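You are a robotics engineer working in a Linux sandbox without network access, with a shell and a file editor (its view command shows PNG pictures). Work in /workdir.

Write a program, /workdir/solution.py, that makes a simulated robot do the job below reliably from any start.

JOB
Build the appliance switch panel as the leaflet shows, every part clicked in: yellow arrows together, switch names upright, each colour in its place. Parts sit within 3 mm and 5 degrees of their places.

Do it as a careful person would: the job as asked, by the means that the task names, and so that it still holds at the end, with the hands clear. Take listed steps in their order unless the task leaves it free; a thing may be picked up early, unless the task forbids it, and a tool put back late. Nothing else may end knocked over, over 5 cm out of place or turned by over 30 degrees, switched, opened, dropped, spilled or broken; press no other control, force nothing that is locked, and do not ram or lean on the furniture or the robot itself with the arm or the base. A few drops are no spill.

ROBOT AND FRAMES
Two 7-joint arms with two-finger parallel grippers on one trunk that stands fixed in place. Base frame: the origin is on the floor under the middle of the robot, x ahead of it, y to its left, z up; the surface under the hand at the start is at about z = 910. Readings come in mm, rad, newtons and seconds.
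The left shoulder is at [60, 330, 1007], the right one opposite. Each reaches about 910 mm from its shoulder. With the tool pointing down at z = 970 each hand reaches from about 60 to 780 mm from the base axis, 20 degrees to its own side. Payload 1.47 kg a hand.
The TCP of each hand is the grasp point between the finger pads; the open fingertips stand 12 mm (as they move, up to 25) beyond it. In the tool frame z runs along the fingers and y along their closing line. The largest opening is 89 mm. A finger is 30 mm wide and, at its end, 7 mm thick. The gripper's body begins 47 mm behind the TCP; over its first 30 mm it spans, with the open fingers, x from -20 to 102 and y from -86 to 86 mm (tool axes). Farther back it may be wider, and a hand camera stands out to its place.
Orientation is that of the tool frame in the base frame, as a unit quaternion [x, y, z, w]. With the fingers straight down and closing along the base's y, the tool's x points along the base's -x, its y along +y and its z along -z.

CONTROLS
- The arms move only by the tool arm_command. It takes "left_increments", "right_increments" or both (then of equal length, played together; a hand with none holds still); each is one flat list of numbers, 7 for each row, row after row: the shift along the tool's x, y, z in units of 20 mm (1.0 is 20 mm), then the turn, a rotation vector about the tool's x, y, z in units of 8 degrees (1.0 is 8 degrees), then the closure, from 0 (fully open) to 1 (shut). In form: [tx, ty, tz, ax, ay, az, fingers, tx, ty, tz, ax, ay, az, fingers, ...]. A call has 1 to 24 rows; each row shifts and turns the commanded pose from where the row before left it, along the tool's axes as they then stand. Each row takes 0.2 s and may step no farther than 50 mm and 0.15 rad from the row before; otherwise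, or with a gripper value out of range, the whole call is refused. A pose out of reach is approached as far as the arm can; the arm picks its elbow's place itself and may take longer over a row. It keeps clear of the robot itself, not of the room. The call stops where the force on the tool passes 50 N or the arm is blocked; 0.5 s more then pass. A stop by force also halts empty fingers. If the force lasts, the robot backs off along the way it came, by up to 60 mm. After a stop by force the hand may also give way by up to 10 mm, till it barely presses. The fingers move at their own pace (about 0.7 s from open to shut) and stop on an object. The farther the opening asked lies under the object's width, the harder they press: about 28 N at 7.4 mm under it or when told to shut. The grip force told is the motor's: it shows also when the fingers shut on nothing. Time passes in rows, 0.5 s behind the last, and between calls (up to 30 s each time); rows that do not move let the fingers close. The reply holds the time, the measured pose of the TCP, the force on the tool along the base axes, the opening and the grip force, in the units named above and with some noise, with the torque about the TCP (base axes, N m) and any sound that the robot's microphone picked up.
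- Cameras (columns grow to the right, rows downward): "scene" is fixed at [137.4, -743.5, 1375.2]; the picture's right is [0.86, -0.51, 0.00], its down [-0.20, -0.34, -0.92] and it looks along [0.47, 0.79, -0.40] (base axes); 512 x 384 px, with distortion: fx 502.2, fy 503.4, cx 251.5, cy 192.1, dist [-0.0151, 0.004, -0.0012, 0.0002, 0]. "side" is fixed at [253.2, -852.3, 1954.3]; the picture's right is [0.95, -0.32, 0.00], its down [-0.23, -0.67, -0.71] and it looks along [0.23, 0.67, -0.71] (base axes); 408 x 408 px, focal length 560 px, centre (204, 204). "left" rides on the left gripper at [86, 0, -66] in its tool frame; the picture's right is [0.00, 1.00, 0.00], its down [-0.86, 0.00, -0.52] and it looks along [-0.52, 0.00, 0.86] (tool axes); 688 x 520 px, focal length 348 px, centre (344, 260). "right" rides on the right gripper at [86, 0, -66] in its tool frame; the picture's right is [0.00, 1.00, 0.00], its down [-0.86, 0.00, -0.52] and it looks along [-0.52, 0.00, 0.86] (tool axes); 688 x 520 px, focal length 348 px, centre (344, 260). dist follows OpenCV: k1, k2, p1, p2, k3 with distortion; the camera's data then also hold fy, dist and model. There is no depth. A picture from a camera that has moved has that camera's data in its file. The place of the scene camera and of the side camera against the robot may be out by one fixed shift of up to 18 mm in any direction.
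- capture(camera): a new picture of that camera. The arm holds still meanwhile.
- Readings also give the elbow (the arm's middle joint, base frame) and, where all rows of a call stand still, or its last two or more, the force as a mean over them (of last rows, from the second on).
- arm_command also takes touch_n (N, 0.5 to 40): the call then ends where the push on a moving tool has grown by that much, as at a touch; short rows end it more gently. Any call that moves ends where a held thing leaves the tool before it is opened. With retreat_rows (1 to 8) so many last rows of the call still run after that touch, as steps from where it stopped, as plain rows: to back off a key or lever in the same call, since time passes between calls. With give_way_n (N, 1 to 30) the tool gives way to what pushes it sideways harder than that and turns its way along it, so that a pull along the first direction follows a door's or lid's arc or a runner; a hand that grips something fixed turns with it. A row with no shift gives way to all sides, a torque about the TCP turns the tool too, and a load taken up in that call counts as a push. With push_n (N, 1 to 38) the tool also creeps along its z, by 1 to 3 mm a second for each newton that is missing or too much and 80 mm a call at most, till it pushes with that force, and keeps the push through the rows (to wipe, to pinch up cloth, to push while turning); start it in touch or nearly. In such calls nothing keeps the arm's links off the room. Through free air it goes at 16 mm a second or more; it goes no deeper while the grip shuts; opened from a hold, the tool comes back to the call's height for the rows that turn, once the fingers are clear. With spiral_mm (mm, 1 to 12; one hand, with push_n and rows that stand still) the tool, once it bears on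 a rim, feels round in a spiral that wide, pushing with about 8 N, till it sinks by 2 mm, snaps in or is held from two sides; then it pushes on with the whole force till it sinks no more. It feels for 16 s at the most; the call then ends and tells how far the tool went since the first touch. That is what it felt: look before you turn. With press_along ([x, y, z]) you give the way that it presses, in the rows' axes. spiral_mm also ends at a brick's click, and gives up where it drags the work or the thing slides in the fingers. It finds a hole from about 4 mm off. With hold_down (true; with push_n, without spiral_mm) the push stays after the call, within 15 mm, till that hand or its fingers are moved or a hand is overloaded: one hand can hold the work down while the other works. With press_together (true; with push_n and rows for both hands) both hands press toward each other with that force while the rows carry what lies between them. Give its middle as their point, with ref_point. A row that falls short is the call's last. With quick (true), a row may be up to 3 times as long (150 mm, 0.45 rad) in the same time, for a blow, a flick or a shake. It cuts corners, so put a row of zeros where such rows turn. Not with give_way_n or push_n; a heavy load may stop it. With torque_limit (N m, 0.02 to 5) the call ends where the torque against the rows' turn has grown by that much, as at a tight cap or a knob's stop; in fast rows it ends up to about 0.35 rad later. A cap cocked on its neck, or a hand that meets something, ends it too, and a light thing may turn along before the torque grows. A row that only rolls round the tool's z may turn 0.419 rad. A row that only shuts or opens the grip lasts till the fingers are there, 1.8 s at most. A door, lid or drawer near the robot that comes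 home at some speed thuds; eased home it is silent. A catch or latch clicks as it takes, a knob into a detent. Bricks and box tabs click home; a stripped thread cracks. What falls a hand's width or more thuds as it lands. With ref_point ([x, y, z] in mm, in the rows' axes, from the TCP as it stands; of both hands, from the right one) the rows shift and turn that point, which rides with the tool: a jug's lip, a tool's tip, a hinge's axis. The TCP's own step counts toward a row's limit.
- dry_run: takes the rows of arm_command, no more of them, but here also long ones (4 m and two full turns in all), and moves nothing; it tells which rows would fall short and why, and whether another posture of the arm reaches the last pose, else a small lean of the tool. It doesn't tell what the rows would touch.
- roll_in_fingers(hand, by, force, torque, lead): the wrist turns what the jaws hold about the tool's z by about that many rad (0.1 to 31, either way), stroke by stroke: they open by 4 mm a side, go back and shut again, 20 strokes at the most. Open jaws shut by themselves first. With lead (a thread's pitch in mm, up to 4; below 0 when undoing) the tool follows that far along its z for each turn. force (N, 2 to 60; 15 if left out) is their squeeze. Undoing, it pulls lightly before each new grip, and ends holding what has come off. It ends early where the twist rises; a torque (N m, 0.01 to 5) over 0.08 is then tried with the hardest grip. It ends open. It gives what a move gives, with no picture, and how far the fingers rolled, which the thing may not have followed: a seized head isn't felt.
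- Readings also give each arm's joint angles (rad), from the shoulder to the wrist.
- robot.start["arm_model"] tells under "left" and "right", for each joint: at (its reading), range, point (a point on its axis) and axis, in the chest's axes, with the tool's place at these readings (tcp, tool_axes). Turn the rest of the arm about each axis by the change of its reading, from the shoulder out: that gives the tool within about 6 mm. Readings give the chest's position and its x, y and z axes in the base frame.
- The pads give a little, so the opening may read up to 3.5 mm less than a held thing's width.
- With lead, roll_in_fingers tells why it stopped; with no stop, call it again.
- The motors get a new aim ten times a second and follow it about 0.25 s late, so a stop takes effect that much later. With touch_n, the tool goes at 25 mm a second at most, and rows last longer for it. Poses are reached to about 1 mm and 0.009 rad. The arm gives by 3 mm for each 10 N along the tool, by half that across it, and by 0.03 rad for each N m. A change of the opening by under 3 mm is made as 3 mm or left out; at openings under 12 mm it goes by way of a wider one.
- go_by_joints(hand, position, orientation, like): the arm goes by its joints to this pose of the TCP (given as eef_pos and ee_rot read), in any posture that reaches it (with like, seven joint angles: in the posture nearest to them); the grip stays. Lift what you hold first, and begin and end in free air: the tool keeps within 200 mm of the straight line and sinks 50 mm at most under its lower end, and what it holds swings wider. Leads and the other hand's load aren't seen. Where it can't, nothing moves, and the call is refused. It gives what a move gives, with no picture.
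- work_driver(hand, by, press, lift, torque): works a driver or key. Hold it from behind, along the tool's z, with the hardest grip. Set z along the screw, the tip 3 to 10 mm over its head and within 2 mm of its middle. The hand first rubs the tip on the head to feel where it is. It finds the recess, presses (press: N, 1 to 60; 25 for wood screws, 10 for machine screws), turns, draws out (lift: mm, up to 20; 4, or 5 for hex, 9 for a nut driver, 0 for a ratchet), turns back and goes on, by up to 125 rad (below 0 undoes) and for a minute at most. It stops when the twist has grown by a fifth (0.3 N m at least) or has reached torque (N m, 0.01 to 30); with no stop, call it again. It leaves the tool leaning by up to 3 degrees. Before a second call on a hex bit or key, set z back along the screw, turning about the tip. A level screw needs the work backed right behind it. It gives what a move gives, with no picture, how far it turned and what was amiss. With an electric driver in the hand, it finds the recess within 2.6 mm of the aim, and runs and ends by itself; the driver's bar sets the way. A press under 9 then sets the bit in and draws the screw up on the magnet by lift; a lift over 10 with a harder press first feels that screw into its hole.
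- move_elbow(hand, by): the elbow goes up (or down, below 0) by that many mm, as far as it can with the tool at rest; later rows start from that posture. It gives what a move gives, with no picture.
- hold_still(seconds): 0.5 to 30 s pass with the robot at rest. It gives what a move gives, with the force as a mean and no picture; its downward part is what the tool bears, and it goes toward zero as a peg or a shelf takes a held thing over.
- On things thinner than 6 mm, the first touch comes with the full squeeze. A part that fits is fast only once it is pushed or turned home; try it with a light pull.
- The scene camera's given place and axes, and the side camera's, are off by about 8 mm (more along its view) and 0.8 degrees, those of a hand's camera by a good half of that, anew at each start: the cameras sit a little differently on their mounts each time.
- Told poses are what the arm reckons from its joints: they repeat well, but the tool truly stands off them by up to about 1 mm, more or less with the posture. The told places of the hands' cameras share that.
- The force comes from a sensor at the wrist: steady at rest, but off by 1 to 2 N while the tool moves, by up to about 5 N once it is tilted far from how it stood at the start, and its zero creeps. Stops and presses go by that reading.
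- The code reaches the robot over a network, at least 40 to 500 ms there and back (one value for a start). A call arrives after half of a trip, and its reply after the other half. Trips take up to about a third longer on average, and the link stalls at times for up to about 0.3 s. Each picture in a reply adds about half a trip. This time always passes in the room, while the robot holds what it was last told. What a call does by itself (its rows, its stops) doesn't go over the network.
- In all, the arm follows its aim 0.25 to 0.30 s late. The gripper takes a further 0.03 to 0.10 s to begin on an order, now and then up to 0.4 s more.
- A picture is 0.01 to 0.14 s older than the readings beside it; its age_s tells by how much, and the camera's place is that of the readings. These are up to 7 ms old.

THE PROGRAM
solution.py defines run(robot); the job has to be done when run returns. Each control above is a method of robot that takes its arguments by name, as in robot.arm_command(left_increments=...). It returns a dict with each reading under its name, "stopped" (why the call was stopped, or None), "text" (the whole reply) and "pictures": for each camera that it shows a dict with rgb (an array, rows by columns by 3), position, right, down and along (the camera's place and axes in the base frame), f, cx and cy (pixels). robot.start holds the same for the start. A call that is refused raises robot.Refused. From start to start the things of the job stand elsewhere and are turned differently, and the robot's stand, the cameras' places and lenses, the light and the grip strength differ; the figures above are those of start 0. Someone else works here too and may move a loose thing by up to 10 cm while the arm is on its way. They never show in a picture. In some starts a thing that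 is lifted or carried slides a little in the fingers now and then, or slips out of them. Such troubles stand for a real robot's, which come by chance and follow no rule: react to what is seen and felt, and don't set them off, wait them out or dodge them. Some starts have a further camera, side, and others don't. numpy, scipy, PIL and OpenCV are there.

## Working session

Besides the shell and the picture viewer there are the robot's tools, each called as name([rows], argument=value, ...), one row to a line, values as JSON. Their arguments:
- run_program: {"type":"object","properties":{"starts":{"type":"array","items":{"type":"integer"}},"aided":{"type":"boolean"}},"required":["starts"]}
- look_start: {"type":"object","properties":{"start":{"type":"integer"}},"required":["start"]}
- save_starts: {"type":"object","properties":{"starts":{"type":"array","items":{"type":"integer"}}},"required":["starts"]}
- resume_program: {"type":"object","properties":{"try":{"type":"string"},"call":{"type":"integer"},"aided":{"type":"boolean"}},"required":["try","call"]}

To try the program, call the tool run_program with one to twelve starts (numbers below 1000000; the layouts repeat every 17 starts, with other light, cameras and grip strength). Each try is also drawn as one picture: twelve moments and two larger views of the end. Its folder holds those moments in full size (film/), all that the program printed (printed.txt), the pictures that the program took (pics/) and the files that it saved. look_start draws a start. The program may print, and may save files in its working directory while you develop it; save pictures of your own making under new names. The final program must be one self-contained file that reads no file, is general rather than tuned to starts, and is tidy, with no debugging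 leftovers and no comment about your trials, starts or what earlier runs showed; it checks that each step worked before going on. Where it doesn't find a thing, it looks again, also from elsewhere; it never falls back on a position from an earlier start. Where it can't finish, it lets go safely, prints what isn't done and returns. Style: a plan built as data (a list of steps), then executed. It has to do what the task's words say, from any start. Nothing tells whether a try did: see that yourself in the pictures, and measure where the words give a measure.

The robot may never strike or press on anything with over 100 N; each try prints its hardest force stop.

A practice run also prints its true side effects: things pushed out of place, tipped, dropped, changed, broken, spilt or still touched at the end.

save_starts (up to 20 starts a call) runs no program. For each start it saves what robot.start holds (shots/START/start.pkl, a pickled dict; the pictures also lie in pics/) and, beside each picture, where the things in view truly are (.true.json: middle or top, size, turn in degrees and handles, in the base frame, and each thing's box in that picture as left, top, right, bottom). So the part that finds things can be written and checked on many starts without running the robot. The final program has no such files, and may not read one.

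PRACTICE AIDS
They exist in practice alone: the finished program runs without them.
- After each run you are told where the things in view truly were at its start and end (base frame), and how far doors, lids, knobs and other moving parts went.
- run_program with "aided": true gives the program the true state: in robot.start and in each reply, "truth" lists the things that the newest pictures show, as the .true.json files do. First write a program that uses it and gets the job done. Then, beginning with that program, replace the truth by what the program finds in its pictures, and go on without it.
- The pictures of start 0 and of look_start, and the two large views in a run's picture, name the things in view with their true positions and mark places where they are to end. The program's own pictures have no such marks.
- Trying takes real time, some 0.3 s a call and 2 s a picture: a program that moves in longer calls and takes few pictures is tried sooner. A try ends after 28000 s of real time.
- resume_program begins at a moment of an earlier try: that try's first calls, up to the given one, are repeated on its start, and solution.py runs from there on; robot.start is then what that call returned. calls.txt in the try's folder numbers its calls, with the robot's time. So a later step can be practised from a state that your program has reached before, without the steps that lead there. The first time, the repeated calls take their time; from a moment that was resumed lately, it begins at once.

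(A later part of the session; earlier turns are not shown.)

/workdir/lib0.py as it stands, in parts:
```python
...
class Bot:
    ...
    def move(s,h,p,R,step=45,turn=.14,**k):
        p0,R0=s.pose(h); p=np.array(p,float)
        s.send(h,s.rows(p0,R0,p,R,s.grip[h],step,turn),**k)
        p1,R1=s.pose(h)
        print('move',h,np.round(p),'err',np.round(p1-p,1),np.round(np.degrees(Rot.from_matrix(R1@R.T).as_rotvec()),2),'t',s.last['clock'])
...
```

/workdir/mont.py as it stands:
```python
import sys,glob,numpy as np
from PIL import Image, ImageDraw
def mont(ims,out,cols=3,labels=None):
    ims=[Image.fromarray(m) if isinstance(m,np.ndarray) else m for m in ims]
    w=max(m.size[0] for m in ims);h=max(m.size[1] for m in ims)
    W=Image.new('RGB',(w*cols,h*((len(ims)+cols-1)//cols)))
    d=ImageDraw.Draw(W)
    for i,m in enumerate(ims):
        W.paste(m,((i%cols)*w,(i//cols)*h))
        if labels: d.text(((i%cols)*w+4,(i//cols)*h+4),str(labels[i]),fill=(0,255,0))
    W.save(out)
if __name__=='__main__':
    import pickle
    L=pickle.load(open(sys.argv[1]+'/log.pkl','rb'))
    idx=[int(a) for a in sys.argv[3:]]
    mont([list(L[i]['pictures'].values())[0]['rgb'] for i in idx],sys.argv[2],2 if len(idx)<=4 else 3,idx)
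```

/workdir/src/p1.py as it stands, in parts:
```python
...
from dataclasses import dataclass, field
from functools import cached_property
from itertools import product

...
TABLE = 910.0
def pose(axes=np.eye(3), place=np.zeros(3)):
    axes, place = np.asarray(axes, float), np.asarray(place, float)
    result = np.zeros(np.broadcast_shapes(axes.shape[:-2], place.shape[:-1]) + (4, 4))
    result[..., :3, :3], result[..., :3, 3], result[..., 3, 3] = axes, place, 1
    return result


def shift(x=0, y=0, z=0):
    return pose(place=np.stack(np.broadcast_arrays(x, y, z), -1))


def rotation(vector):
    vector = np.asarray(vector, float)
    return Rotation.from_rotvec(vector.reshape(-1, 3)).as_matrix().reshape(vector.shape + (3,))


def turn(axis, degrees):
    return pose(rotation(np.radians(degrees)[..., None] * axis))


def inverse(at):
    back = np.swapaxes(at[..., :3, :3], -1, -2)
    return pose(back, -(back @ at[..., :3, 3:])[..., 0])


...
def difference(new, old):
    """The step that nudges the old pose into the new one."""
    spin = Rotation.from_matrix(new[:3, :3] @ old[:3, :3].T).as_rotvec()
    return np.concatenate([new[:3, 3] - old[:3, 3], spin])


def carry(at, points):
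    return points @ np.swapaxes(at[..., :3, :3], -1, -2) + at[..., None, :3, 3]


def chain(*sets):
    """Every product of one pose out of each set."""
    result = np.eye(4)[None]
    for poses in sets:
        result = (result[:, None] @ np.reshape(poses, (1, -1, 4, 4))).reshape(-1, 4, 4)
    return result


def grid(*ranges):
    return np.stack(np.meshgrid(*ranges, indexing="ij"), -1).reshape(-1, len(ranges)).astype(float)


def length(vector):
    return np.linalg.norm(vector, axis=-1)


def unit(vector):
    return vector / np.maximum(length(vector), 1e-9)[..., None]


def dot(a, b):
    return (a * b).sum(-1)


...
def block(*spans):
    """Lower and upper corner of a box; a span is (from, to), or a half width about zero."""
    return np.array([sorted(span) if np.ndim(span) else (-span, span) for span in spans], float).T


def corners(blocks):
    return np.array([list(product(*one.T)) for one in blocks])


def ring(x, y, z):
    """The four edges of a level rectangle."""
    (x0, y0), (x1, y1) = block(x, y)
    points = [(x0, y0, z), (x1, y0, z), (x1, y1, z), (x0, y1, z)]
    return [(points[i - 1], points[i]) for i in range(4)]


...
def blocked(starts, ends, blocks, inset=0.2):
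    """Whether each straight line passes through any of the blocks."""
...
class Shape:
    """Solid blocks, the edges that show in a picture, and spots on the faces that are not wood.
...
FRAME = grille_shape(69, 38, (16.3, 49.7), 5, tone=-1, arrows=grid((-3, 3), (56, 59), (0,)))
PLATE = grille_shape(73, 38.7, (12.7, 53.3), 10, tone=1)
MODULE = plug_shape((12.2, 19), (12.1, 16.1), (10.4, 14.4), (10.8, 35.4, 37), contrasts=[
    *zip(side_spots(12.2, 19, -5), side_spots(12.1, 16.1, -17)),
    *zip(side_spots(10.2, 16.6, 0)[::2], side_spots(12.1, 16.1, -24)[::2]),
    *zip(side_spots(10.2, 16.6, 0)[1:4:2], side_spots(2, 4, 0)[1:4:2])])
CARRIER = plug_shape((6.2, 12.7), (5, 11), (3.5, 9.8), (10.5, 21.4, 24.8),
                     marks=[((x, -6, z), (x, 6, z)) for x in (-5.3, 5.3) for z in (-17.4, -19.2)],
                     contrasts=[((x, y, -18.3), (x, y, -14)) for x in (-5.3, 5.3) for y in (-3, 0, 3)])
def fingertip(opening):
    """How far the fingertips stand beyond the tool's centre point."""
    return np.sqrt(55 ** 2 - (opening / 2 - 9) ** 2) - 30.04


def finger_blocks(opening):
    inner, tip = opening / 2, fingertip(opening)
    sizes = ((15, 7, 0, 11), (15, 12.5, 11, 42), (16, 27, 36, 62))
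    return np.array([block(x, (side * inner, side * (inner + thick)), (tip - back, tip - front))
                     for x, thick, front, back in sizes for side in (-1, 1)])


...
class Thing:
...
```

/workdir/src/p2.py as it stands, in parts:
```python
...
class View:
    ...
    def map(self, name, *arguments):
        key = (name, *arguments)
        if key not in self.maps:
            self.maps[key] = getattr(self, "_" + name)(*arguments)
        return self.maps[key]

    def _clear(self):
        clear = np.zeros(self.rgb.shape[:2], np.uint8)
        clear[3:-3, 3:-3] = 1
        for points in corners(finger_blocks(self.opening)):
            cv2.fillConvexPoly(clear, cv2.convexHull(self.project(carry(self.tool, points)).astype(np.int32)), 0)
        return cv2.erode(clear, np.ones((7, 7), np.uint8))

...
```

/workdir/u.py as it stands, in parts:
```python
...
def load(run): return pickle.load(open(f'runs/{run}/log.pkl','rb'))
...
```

View /workdir/v/a.png

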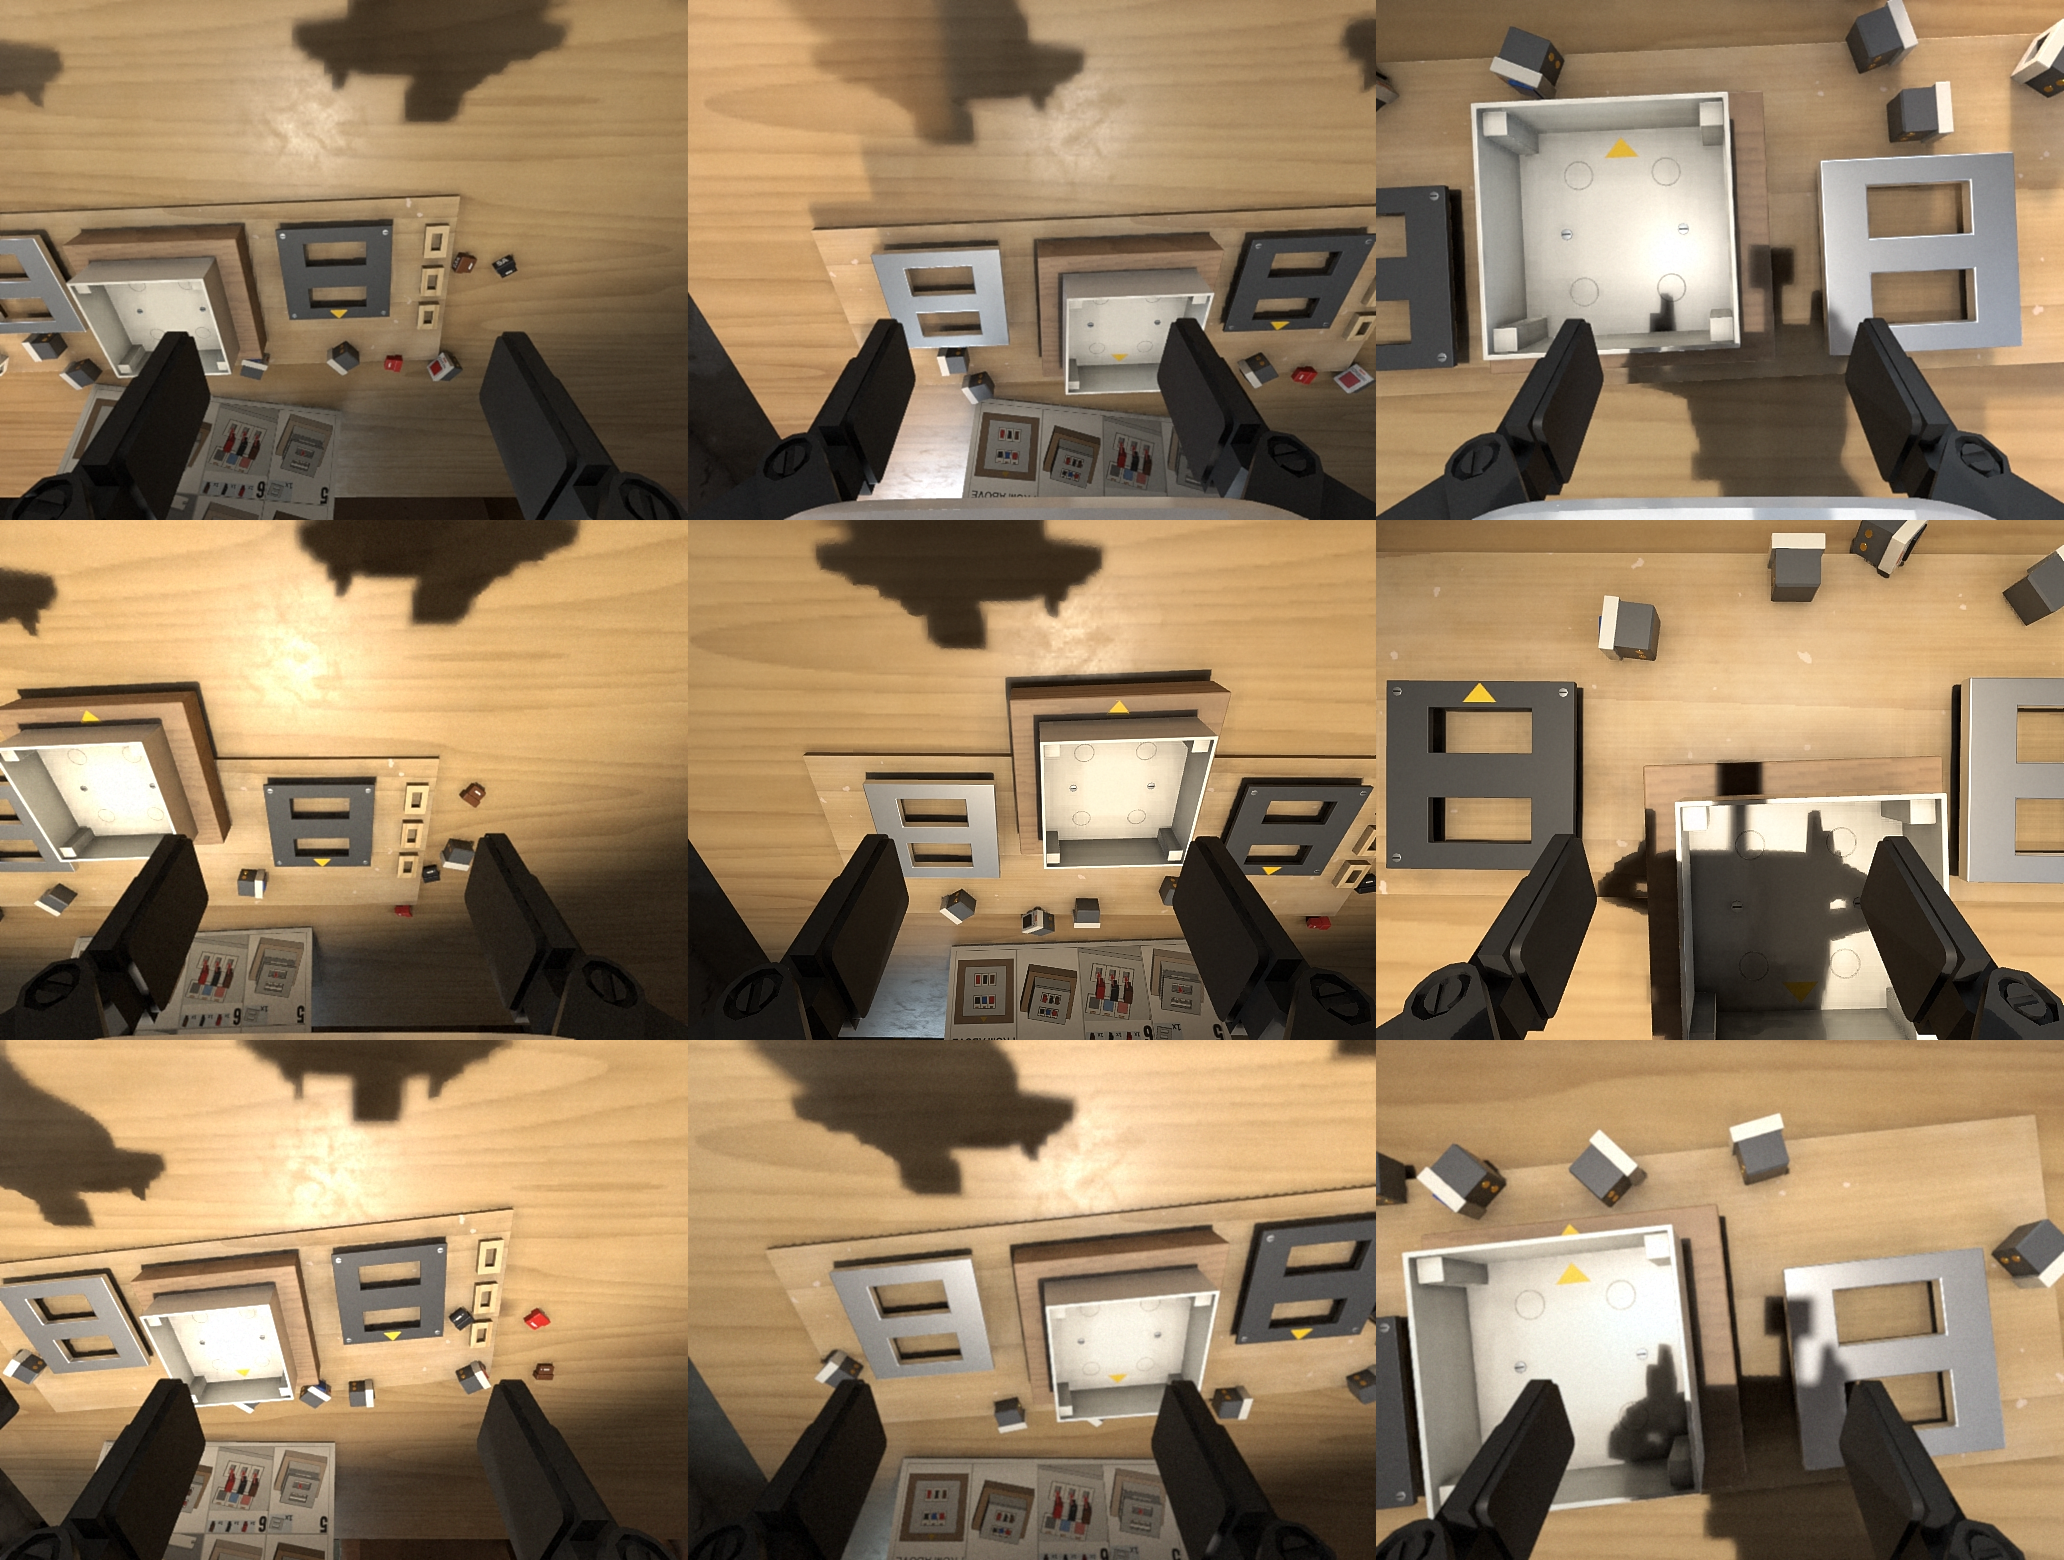

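```bash
cd /workdir; sed -i 's/clear\[3:-3, 3:-3\] = 1/clear[3:-26, 3:-3] = 1/' src/p2.py
cat > src/p3.py <<'EOF'


# ------------------------------------------------------------------------------------- reaching

JOINT_RANGES = np.array([(-3.054, 3.054), (-2.024, 2.059), (-3.054, 3.054), (-0.052, 3.159),
                         (-3.054, 3.054), (0.15, 2.75), (-3.054, 3.054)]).T
UPPER_ARM, FOREARM, HAND = np.array([(52.5, 0, 293), (-77.5, 0, 342.5), (-76, 0, 246.8)])
SWIVELS = np.radians([10, -15, 35, 60])
DOWNWARD = turn(Y, 180)
LENS = pose([(0, -0.857, -0.5153), (1, 0, 0), (0, -0.5153, 0.857)], (86, 0, -66))   # in the tool's frame


def angle_about(axis, start, end):
    return np.arctan2(dot(np.cross(start, end), axis), dot(start, end))


class Arm:
    """The geometry of one arm."""

    def __init__(self, name, side):
        self.name, self.side = name, side
        self.shoulder = np.array([60.0, 330 * side, 1007])
        self.signs = np.array([-side, 1, -side, 1, -side, 1, -side])
        self.rest = shift(280, 480 * side, 1230) @ turn(Z, 150 * side) @ DOWNWARD

    def links(self, angles):
        """The poses of the forearm and of the wrist, both at the wrist's centre, and of the tool."""
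        a = [pose(rotation(angle[..., None] * axis))
             for angle, axis in zip(np.moveaxis(angles * self.signs, -1, 0), (Z, Y, Z, Y, Z, Y, Z))]
        forearm = shift(*self.shoulder) @ a[0] @ a[1] @ a[2] @ shift(*UPPER_ARM) @ a[3] @ shift(*FOREARM)
        wrist = forearm @ a[4] @ a[5]
        return forearm, wrist, wrist @ shift(*HAND) @ a[6] @ turn(Z, 180)

    def postures(self, tools):
        """Joint angles for each pose of the tool, and how strained they are: infinite if out of reach."""
        place, along, closing = (tools[:, None, :3, column] for column in (3, 2, 1))
        upper, lower = length(UPPER_ARM), length(FOREARM)
        upper_bend, lower_bend = np.arctan2(UPPER_ARM[0], UPPER_ARM[2]), np.arctan2(-FOREARM[0], FOREARM[2])
        swivel = -self.side * SWIVELS[:, None]
        aim = wrist = place - HAND[2] * along
        for _ in range(10):
            wrist = 0.3 * wrist + 0.7 * aim
            span, out = length(wrist - self.shoulder)[..., None], unit(wrist - self.shoulder)
            level = unit(np.cross(Z, out))
            raised = np.cos(swivel) * np.cross(out, level) - np.sin(swivel) * level
            cosine = np.clip((upper ** 2 + span ** 2 - lower ** 2) / (2 * upper * span), -1, 1)
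            elbow = cosine * out + np.sqrt(1 - cosine ** 2) * raised
            axis4, onward = np.cross(raised, out), unit(wrist - self.shoulder - upper * elbow)
            axis5 = np.cos(lower_bend) * onward + np.sin(lower_bend) * np.cross(axis4, onward)
            axis6 = unit(np.cross(axis5, along))
            aim = place - HAND[2] * along - HAND[0] * np.cross(axis6, along)
        axis3 = np.cos(upper_bend) * elbow - np.sin(upper_bend) * np.cross(axis4, elbow)
        axis2 = unit(np.cross(Z, axis3))
        axis2 *= np.where(dot(axis2, level + axis4) < 0, -1, 1)[..., None]
        axes = (Y, Z, axis2, axis3, axis4, axis5, axis6, along, -closing)
        angles = self.signs * np.stack([angle_about(axes[i + 1], axes[i], axes[i + 2]) for i in range(7)], -1)
        room = np.minimum(angles - JOINT_RANGES[0], JOINT_RANGES[1] - angles).min(-1)
        span = span[..., 0]
        strain = (0.3 * np.abs(SWIVELS - SWIVELS[0]) + 2 * np.maximum(0.45 - room, 0)
                  + np.maximum(span - 612, 0) / 40 + np.maximum(330 - span, 0) / 100)
        strain[(room < 0.1) | (span > 641) | (span < 240) | (wrist[..., 0] < 190) | (length(aim - wrist) > 1)] = np.inf
        best = np.arange(len(tools)), strain.argmin(1)
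        return angles[best], strain[best]


ARMS = Arm("left", 1), Arm("right", -1)
FOREARM_BLOCKS = np.array([block(58, 70, (-300, 50))])
WRIST_BLOCKS = np.array([block((-122, 52), 66, (-52, 90))])
TABLE_TOP = Thing(Shape([block(2000, 2000, (-200, 0))], ring(1, 1, 0), 1), shift(z=TABLE))


def gripper_blocks(opening):
    """The fingers, their linkage, the body and the camera, with a margin to spare."""
    linkage = np.interp(opening, (0, 38, 89), (55, 70, 86))
    body = np.array([block(20, linkage, (-80, -30)), block(27, 52, (-75, -47)), block(37, 60, (-165, -75)),
                     block((20, 113), 15, (-110, -64)), block((-58, -36), 17, (-115, -78))])
    return np.concatenate([finger_blocks(opening) + [(-0.5, -1.2, 0), (0.5, 1.2, 0)], body + [[-3], [3]]])


def gaps(poses, blocks, things, most=30):
    """How far the blocks, at each of the poses, keep from each block of the things."""
    solid_poses = np.concatenate([thing.pose @ pose(place=thing.shape.blocks.mean(1)) for thing in things])
    solid_halves = np.concatenate([thing.shape.blocks[:, 1] - thing.shape.blocks.mean(1) for thing in things])
    halves, back = blocks[:, 1] - blocks.mean(1), inverse(solid_poses)
    centres = carry(back, carry(poses, blocks.mean(1)).reshape(-1, 3)).reshape(len(back), len(poses), len(blocks), 3)
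    rough = length(np.maximum(np.abs(centres) - solid_halves[:, None, None], 0)) - length(halves)
    solid, at, piece = np.nonzero(rough < most)
    edges = np.swapaxes(back[solid, :3, :3] @ poses[at, :3, :3], 1, 2)
    crossed = unit(np.cross(edges[:, None], np.eye(3)[:, None])).reshape(-1, 9, 3)
    axes = np.concatenate([np.broadcast_to(np.eye(3), edges.shape), edges, crossed], 1)
    apart = (np.abs(axes @ centres[solid, at, piece, :, None]) - np.abs(axes) @ solid_halves[solid, :, None]
             - np.abs(axes @ np.swapaxes(edges, 1, 2)) @ halves[piece, :, None]).max((1, 2))
    result = np.full((len(poses), len(back)), float(most))
    np.minimum.at(result, (at, solid), apart)
    return result


def crowding(tools, opening, things, least=1.0):
    """A cost for how near the gripper comes to the things: infinite where it would touch."""
    room = gaps(tools, gripper_blocks(opening), things, least + 11) - least
    return np.where(room.min(1) < 0, np.inf, 0.7 * (np.exp(-np.maximum(room, 0) / 2.5) * (room < 11)).sum(1))


def arm_gap(arm, angles, things):
    forearm, wrist, _ = arm.links(angles)
    return np.minimum(gaps(forearm, FOREARM_BLOCKS, things).min(1), gaps(wrist, WRIST_BLOCKS, things).min(1))


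def effort(arm, tools, lift, things):
    """A cost for the arm's reaching each pose of the tool, and the pose so much above it."""
    angles, low = arm.postures(tools)
    low[arm_gap(arm, angles, things) < 8] = np.inf
    return np.maximum(low, arm.postures(shift(z=lift) @ tools)[1])


def joint_route(arm, start, goal, opening, things, load=None):
    """Postures from one to another, between which the joints can go evenly without touching anything.

    The load is a thing whose pose is given in the tool's frame.
    """
    def room(angles):
        tools = arm.links(angles)[2]
        least = np.minimum(gaps(tools, gripper_blocks(opening), things).min(1), arm_gap(arm, angles, things))
        return least if load is None else np.minimum(least, gaps(tools @ load.pose, load.shape.blocks, things).min(1))

    ends = arm.links(np.array([start, goal]))[2]
    end_room = room(np.array([start, goal]))

    @cache
    def free(i, j):
        angles = np.linspace(nodes[i], nodes[j], 6 + int(np.abs(nodes[i] - nodes[j]).max() / 0.04))[1:-1]
        from_ends = length(arm.links(angles)[2][:, None, :3, 3] - ends[:, :3, 3])
        return (room(angles) >= np.minimum((0.7 * end_room + 0.15 * from_ends).min(1), 24)).all()

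    vias = [shift(*(up * Z + back * unit(arm.shoulder - end[:3, 3]) * (1, 1, 0))) @ end
            for end in ends for up, back in ((50, 0), (110, 0), (190, 0), (60, 40), (110, 70), (180, 150))]
    angles, strain = arm.postures(np.array(vias + [shift(430, 250 * arm.side, 1200) @ turn(Z, 180) @ DOWNWARD]))
    nodes = [start, goal, *angles[np.isfinite(strain)]]
    travel = length((np.array(nodes)[:, None] - nodes) * (1, 1, 1, 1, 0.5, 0.5, 0.2)) + 0.2
    routes = [(0, *middle, 1) for count in range(4) for middle in permutations(range(2, len(nodes)), count)]
    for route in sorted(routes, key=lambda route: travel[route[:-1], route[1:]].sum()):
        if all(map(free, route[:-1], route[1:])):
            return [nodes[i] for i in route]
    return None


def viewpoints(point, distance, things):
    """Poses of the tool from which the camera has a clear look at a point, and their sight lines."""
    slants = np.concatenate([np.eye(4)[None], chain(turn(Z, np.arange(0, 360, 30)), turn(Y, [25, 45]))])
    lenses = chain(shift(*point), slants, DOWNWARD, turn(Z, np.arange(0, 360, 30)), turn(X, -6), shift(z=-distance))
    tools = lenses @ inverse(LENS)
    good = (tools[:, 2, 2] < -0.55) & np.isfinite(crowding(tools, 89, things, 18))
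    around = point + grid((-14, 14), (-14, 14), (6,))
    for thing in things:
        back = inverse(thing.pose)
        good &= blocked(carry(back, around), carry(back, lenses[:, None, :3, 3]), thing.shape.blocks).sum(1) < 2
    return tools[good], unit(lenses[good, :3, 3] - point)


# ------------------------------------------------------------------------------------- gripping

@dataclass
class Grips:
    """Ways to grip a thing across one width, as poses of the tool in the thing's frame."""
    poses: np.ndarray
    costs: np.ndarray
    width: float
    opening: float   # of the fingers as they come


def pad_on(face, width, tips):
    """For poses of the fingertips, which points of a face the pads cover."""
    points = carry(inverse(tips), face)
    return (np.abs(points[..., 0]) < 14.5) & (points[..., 2] < -0.3) & (points[..., 2] > -30)


def side_grips(shape, width, spare=14, aside=0, across=np.eye(4)):
    """Grips on a small part from all round: across the ends of its head, or across all of it turned."""
    points = carry(inverse(across), corners(shape.blocks[:1 if np.allclose(across, np.eye(4)) else 3])).reshape(-1, 3)
    low, high = points.min(0), points.max(0)
    face = grid(np.linspace(low[0], high[0], 12), (0,), np.linspace(low[2], high[2], 12))
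    tips = chain(shift(*(low + high) / 2), turn(Y, np.arange(0, 360, 7.5)), turn(Z, [0, 180]),
                 pose(place=grid(np.arange(-12, 13, 6), (0,), np.arange(-2, 15, 2))))
    covered = pad_on(face, width, tips).mean(1) * (high - low)[0] * (high - low)[2]
    poses = across @ shift(y=aside) @ tips[covered > 50] @ shift(z=-fingertip(width))
    return Grips(poses, 60 / covered[covered > 50], width, width + spare)


def top_grips(shape, width, depths, spare):
    """Grips from the front with which a part can go home, the fingers reaching so deep at most."""
    poses, costs = [], []
    for (rank, depth), lean, flip in product(enumerate(depths), np.arange(-24, 25, 6), (0, 180)):
        slope = np.tan(np.radians(abs(lean)))
        corner = min(15, depth / max(3 * slope, 1e-6)) * np.sign(lean)
        poses.append(shift(corner, 0, -depth) @ turn(Y, 180 + lean) @ shift(x=15 * np.sign(lean))
                     @ turn(Z, flip) @ shift(z=-fingertip(width)))
        costs.append(abs(lean) / 14 + 1.5 * rank)
    return Grips(np.array(poses), np.array(costs), width, width + spare)


def small_part_grips(shape, width):
    """All grips on a small part, the preferred sort first."""
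    sizes = np.ptp(shape.corners, axis=0)
    return [side_grips(shape, width), side_grips(shape, width, 11, 3), side_grips(shape, width, 11, -3),
            side_grips(shape, sizes[2], 16, across=turn(X, 90)), side_grips(shape, sizes[0], across=turn(Z, 90))]


HOME_GRIPS = {FRAME: top_grips(FRAME, 32.6, (11, 3.8), 14), PLATE: top_grips(PLATE, 26.2, (5.5,), 16),
              MODULE: top_grips(MODULE, 38, (8,), 12), CARRIER: top_grips(CARRIER, 26, (8,), 12)}
SIDE_GRIPS = {MODULE: small_part_grips(MODULE, 38), CARRIER: small_part_grips(CARRIER, 26)}
PICK_LIFT = 45


@dataclass
class Move:
    """One carrying of a part by one arm with one grip."""
    arm: Arm
    grips: Grips
    grip: np.ndarray
    target: np.ndarray
    cost: float


def moves(start, targets, grips, things, lift=PICK_LIFT, target_costs=0, homing=False):
    """The moves that take a part from its pose to one of the targets, the easiest first."""
    picks = start @ grips.poses
    costs = grips.costs + np.maximum(0.75 + picks[:, 2, 2], 0)
    if not homing:
        places = targets[0] @ grips.poses
        costs = costs + np.maximum(0.75 + places[:, 2, 2], 0) + np.where(places[:, 2, 2] > -0.3, np.inf, 0)
        costs[costs < np.inf] += crowding(places[costs < np.inf], grips.opening, [TABLE_TOP], 3)
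    costs[picks[:, 2, 2] > -0.4] = np.inf
    costs[costs < np.inf] += crowding(picks[costs < np.inf], grips.opening, things)
    order = np.argsort(costs)[:np.isfinite(costs).sum()]
    kept = order[np.unique(np.round(grips.poses[order, :3, :3], 2) + 0, axis=0, return_index=True)[1]]
    found = []
    for arm in ARMS if len(kept) else ():
        to_pick = costs[kept] + effort(arm, picks[kept], PICK_LIFT, things)
        for i in np.argsort(to_pick)[:min(np.isfinite(to_pick).sum(), 18 if homing else 8)]:
            tools = targets @ grips.poses[kept[i]]
            totals = to_pick[i] + target_costs + effort(arm, tools, lift, things)
            if not homing:
                totals += crowding(tools, grips.opening, things, 2.5)
            found += [Move(arm, grips, grips.poses[kept[i]], target, total)
                      for target, total in zip(targets, totals) if total < np.inf]
    return sorted(found, key=lambda move: move.cost)
EOF
sed -i 's/from functools import cached_property/from functools import cache, cached_property/; s/from itertools import product/from itertools import permutations, product/' src/p1.py
cat > t8.py <<'EOF'
import time,sys
t0=time.time()
exec(open('src/p1.py').read()+open('src/p2.py').read()+open('src/p3.py').read())
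print('import',time.time()-t0,[[len(g.poses) for g in G] for G in SIDE_GRIPS.values()])
np.set_printoptions(precision=2,suppress=True,linewidth=200)
from u import load
L=load('008_start25')
for l in L:
    h=list(l['pictures'])[0]; s=l['state']; arm=ARMS[h=='right']
    T=pose(Rotation.from_quat(s[h+'_ee_rot']).as_matrix(),s[h+'_eef_pos']); q=np.array(s[h+'_joint angles'])
    a,c=arm.postures(T[None]); p=l['pictures'][h]
    told=pose(np.array([p['right'],p['down'],p['along']]).T,p['position'])
    print(h,difference(arm.links(q)[2],T)[:3],'ik',np.abs(difference(arm.links(a[0])[2],T)).max().round(2),c,a[0]-q,np.abs(difference(T@LENS,told)).max().round(2))
g=HOME_GRIPS[PLATE]
for P in g.poses[::2]:
    print(carry(P,np.array([[15,0,fingertip(26.2)],[-15,0,fingertip(26.2)]]))[:,[0,2]].ravel())
EOF
python3 t8.py
```

```text
import 0.5435171127319336 [[4224, 4224, 4224, 4320, 4320], [3664, 3664, 3664, 4272, 4320]]
left [-0.03  0.13  0.01] ik 0.0 [0.] [-0.51  0.08  0.29  0.01  0.15 -0.03 -0.18] 0.53
right [-0.28  0.32 -0.1 ] ik 0.0 [0.] [ 0.1  -0.01 -0.08 -0.   -0.02  0.    0.02] 0.5
left [-0.11 -0.16 -0.64] ik 0.0 [0.] [-0.02  0.    0.02 -0.   -0.01  0.    0.  ] 0.47
left [-0.13 -0.25  0.17] ik 0.0 [0.] [ 0.  0. -0. -0.  0.  0. -0.] 0.84
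left [ 0.01  0.29 -0.01] ik 0.0 [0.] [-0.02  0.    0.02  0.   -0.   -0.    0.01] 0.54
left [-0.05 -0.05 -0.16] ik 0.0 [0.] [ 0.1  -0.02 -0.09 -0.   -0.03  0.01  0.02] 1.14
left [ 0.23 -0.14 -0.13] ik 0.0 [0.] [ 0.03 -0.   -0.03 -0.   -0.02  0.01  0.01] 0.62
left [ 0.   -0.39 -0.43] ik 0.0 [0.] [-0.01  0.    0.   -0.    0.01  0.   -0.01] 0.84
left [0.04 0.33 0.24] ik 0.0 [0.] [ 0.  0. -0. -0. -0.  0.  0.] 1.16
left [-0.06  0.05 -0.71] ik 0.0 [0.] [-0.04  0.01  0.05 -0.   -0.02  0.01  0.01] 0.86
left [ 0.17 -0.16  0.1 ] ik 0.0 [0.] [-0.01  0.    0.02 -0.   -0.01  0.01  0.  ] 0.84
left [ 0.5   0.93 -1.05] ik 0.0 [0.] [-0.01  0.    0.02 -0.   -0.01  0.01  0.  ] 0.84
right [-0.08  0.1  -0.27] ik 0.0 [0.] [-0.02  0.    0.03  0.   -0.01 -0.    0.  ] 1.07
right [-0.18  0.57 -0.23] ik 0.0 [0.] [ 0.03 -0.01 -0.04  0.    0.01 -0.   -0.01] 0.45
right [-0.09 -0.05  0.24] ik 0.0 [0.] [-0.02  0.01  0.03  0.   -0.01 -0.    0.01] 0.66
right [-0.09  0.36  0.19] ik 0.0 [0.] [ 0.1  -0.03 -0.09 -0.   -0.04  0.02  0.02] 0.56
right [-0.13 -0.18 -0.46] ik 0.0 [0.] [ 0.04 -0.01 -0.03 -0.   -0.02  0.    0.01] 0.86
right [-0.11 -0.17  0.02] ik 0.0 [0.] [-0.02  0.    0.02  0.    0.01 -0.   -0.01] 0.66
right [-0.1  -0.5  -0.73] ik 0.0 [0.] [-0.04  0.01  0.05 -0.   -0.02  0.    0.02] 0.46
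right [ 0.16  0.21 -0.24] ik 0.0 [0.] [-0.02  0.    0.03  0.   -0.01  0.    0.01] 0.61
right [-0.01 -0.63 -0.57] ik 0.0 [0.] [-0.02  0.    0.02  0.   -0.01  0.    0.01] 0.69
right [ 0.02 -0.    0.15] ik 0.0 [0.] [-0.01  0.    0.02 -0.   -0.01  0.    0.  ] 0.46
[-4.12 -5.5  23.29  6.7 ]
[-5.64 -5.5  22.89  3.77]
[-8.63 -5.5  20.72  0.74]
[-15.    -5.5   14.84  -2.36]
[-15.   -5.5  15.   -5.5]
[-14.84  -2.36  15.    -5.5 ]
[-20.72   0.74   8.63  -5.5 ]
[-22.89   3.77   5.64  -5.5 ]
[-23.29   6.7    4.12  -5.5 ]
```

```bash
cd /workdir; cat > t9.py <<'EOF'
exec(open('src/p1.py').read()+open('src/p2.py').read()+open('src/p3.py').read())
np.set_printoptions(precision=2,suppress=True,linewidth=200)
import pickle,glob
for s in range(17):
    f=f'shots/{s}/start.pkl'
    try: S=pickle.load(open(f,'rb'))
    except Exception as e: print(s,e); continue
    out=[]
    for h in('left','right'):
        T=pose(Rotation.from_quat(S[h+'_ee_rot']).as_matrix(),S[h+'_eef_pos']); p=S['pictures'][h]
        told=pose(np.array([p['right'],p['down'],p['along']]).T,p['position']); d=difference(inverse(T)@told,LENS); d[3:]=np.degrees(d[3:])
        out+=[d,round(p['f'],1),p['rgb'].shape[:2],p.get('dist'),T[:3,3].round()]
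    print(s,*out,S['chest position'])
print([k for k in S], [k for k in p])
EOF
python3 t9.py; grep -h "heard\|stop" runs/01[0-7]_start8/printed.txt | cut -c1-420 | awk -F'|' '{print $2"|"$3}' | sed 's/[0-9.]\+/N/g' | sort | uniq -c | sort -rn | head -20
```

```text
0 [ 0.    0.   -1.1  -0.05 -0.    0.07] 347.5 (520, 688) None [ 367.  135. 1213.] [ 0.4  -0.17 -0.3  -0.01 -0.04 -0.03] 347.5 (520, 688) None [ 355. -166. 1202.] [-0.1, 0.3, 1006.9]
1 [ 0.5  -0.3  -0.5   0.   -0.18 -0.03] 347.5 (520, 688) None [ 304.  102. 1276.] [ 0.3   0.33 -0.1   0.03 -0.23 -0.08] 347.5 (520, 688) None [ 349. -180. 1196.] [-0.1, 0.1, 1007.0]
2 [ 0.2  -0.2  -0.7  -0.06 -0.13 -0.09] 347.5 (520, 688) None [ 358.  158. 1234.] [ 0.3  -0.41 -0.3  -0.06 -0.11 -0.1 ] 347.5 (520, 688) None [ 330. -210. 1230.] [-0.1, 0.0, 1006.9]
3 [ 0.2   0.   -1.    0.01 -0.08 -0.02] 347.5 (520, 688) None [ 325.  219. 1266.] [ 0.13 -0.21 -0.53  0.02 -0.16 -0.08] 347.5 (520, 688) None [ 378. -100. 1195.] [0.1, 0.1, 1007.0]
4 [ 0.47 -0.3  -0.35 -0.05 -0.12 -0.05] 347.5 (520, 688) None [ 283.  271. 1245.] [ 0.4   0.   -0.4  -0.07 -0.08 -0.05] 347.5 (520, 688) None [ 319.  -27. 1155.] [0.1, -0.0, 1007.1]
5 [ 0.37 -0.14 -0.77  0.08 -0.12  0.07] 347.5 (520, 688) None [ 356.  163. 1223.] [ 0.7   0.   -0.3   0.1  -0.11  0.08] 347.5 (520, 688) None [ 370. -128. 1206.] [0.1, -0.1, 1007.2]
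6 [ 0.73 -0.17 -0.63  0.07 -0.17 -0.01] 347.5 (520, 688) None [ 353.  169. 1252.] [ 0.3   0.09 -0.4   0.06 -0.14  0.03] 347.5 (520, 688) None [ 314.  -69. 1257.] [0.1, -0.1, 1007.0]
7 [ 0.23 -0.3  -0.85  0.04 -0.13 -0.04] 347.5 (520, 688) None [ 293.  131. 1272.] [ 0.73 -0.21 -0.33  0.07 -0.18 -0.05] 347.5 (520, 688) None [ 304. -100. 1269.] [-0.1, -0.1, 1007.1]
8 [ 0.9   0.23 -0.8   0.07 -0.18  0.1 ] 347.5 (520, 688) None [ 347.  181. 1201.] [ 0.    0.07 -0.3  -0.04 -0.13  0.08] 347.5 (520, 688) None [ 300. -111. 1263.] [-0.0, 0.1, 1006.9]
9 [ 0.5  -0.15 -0.4  -0.03 -0.13  0.07] 347.5 (520, 688) None [ 370.  129. 1230.] [ 0.9  -0.35 -0.1  -0.04 -0.15 -0.05] 347.5 (520, 688) None [ 365. -143. 1247.] [0.1, 0.3, 1007.1]
10 [ 0.17  0.2  -0.97  0.02  0.05  0.01] 347.5 (520, 688) None [ 309.  240. 1235.] [ 0.4  -0.33 -0.1   0.01 -0.02  0.07] 347.5 (520, 688) None [ 312.  -70. 1272.] [-0.0, -0.0, 1006.9]
11 [ 0.5   0.37 -0.6   0.01 -0.05  0.04] 347.5 (520, 688) None [ 324.  221. 1271.] [ 0.3  -0.3  -0.2   0.06 -0.05 -0.02] 347.5 (520, 688) None [ 318.  -42. 1154.] [-0.0, -0.1, 1006.9]
12 [ 0.5   0.2  -0.7   0.   -0.06  0.05] 347.5 (520, 688) None [ 341.  193. 1263.] [ 1.1   0.21  0.   -0.    0.01  0.04] 347.5 (520, 688) None [ 309.  -88. 1262.] [-0.1, -0.1, 1007.1]
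13 [ 0.4   0.1  -0.5  -0.09 -0.07  0.01] 347.5 (520, 688) None [ 252.  681. 1189.] [ 0.33 -0.06 -0.23 -0.12 -0.08  0.08] 347.5 (520, 688) None [ 327. -452. 1211.] [0.1, 0.1, 1007.1]
14 [ 0.47  0.27 -0.77 -0.02 -0.13  0.08] 347.5 (520, 688) None [ 356.  162. 1255.] [ 0.3  -0.07 -0.2  -0.01 -0.16  0.04] 347.5 (520, 688) None [ 356. -165. 1233.] [-0.2, -0.1, 1007.1]
15 [ 0.   -0.6  -0.8  -0.06 -0.14 -0.05] 347.5 (520, 688) None [ 368.  134. 1253.] [ 0.7  -0.05 -0.4  -0.06 -0.09 -0.11] 347.5 (520, 688) None [ 348. -180. 1180.] [0.0, 0.0, 1007.2]
16 [ 0.7   0.01 -0.9  -0.11 -0.05  0.02] 347.5 (520, 688) None [ 372.  122. 1223.] [ 0.3  -0.2  -0.5  -0.09 -0.12  0.04] 347.5 (520, 688) None [ 364. -145. 1235.] [-0.1, -0.2, 1007.1]
['stopped', 'text', 'clock', 'left_eef_pos', 'left_ee_rot', 'left_force', 'left_moment', 'left_opening', 'left_grip_force', 'left_joint angles', 'left_elbow', 'right_eef_pos', 'right_ee_rot', 'right_force', 'right_moment', 'right_opening', 'right_grip_force', 'right_joint angles', 'right_elbow', 'chest position', 'chest axes', 'pictures', 'arm_model'] ['position', 'right', 'down', 'along', 'f', 'cx', 'cy', 'age_s', 'rgb']
     15 |
     10  None | ['stops so far: N, the hardest at N N']
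      8  stopped in row N (right hand): the force on the tool changed by as much as was asked; the commanded pose now lies on the row's line, as far along as the tool got | ["stopped in row N (right hand): the force on the tool changed by as much as was asked; the commanded pose now lies on the row's line, as f
      4   | ['heard: snap']
      3  stopped in row N (right hand): the force on the tool changed by as much as was asked; the commanded pose now lies on the row's line, as far along as the tool got | ["stopped in row N (right hand): the force on the tool changed by as much as was asked; the commanded pose now lies on the row's line, as fa
      2  stopped in row N (left hand): the force | []
      1  stopped in row N (right hand): the held  | []
      1  stopped in row N (right hand): the force on the tool changed by as much as was asked; the commanded pose now lies on the row's line, as far along as the tool got | ['stops so far: N, the hardest at N N', "stopped in row N (right hand): the force on the tool changed by as much as was asked; the commande
      1  stopped in row N (right hand): the force on the tool changed by as much as was asked; the commanded pose now lies on the row's line, as far along as the tool got | ["stopped in row N (right hand): the force on the tool changed by as much as was asked; the commanded pose now lies on the row's line, as far a
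      1  stopped in row N (right hand): it sank a | ['the right tool went since the first touch: [-N, N, -N]', 'heard: snap']
      1  stopped in row N (right hand): it sank a | ['the right tool went since the first touch: [-N, -N, -N]']
      1  stopped in row N (left hand): it sank an | ['the left tool went since the first touch: [N, N, -N]']
      1  stopped in row N (left hand): it sank an | ['the left tool went since the first touch: [N, -N, -N]']
      1  stopped in row N (left hand): it sank an | ['the left tool went since the first touch: [-N, N, -N]']
      1  None | ['heard: snap']
```

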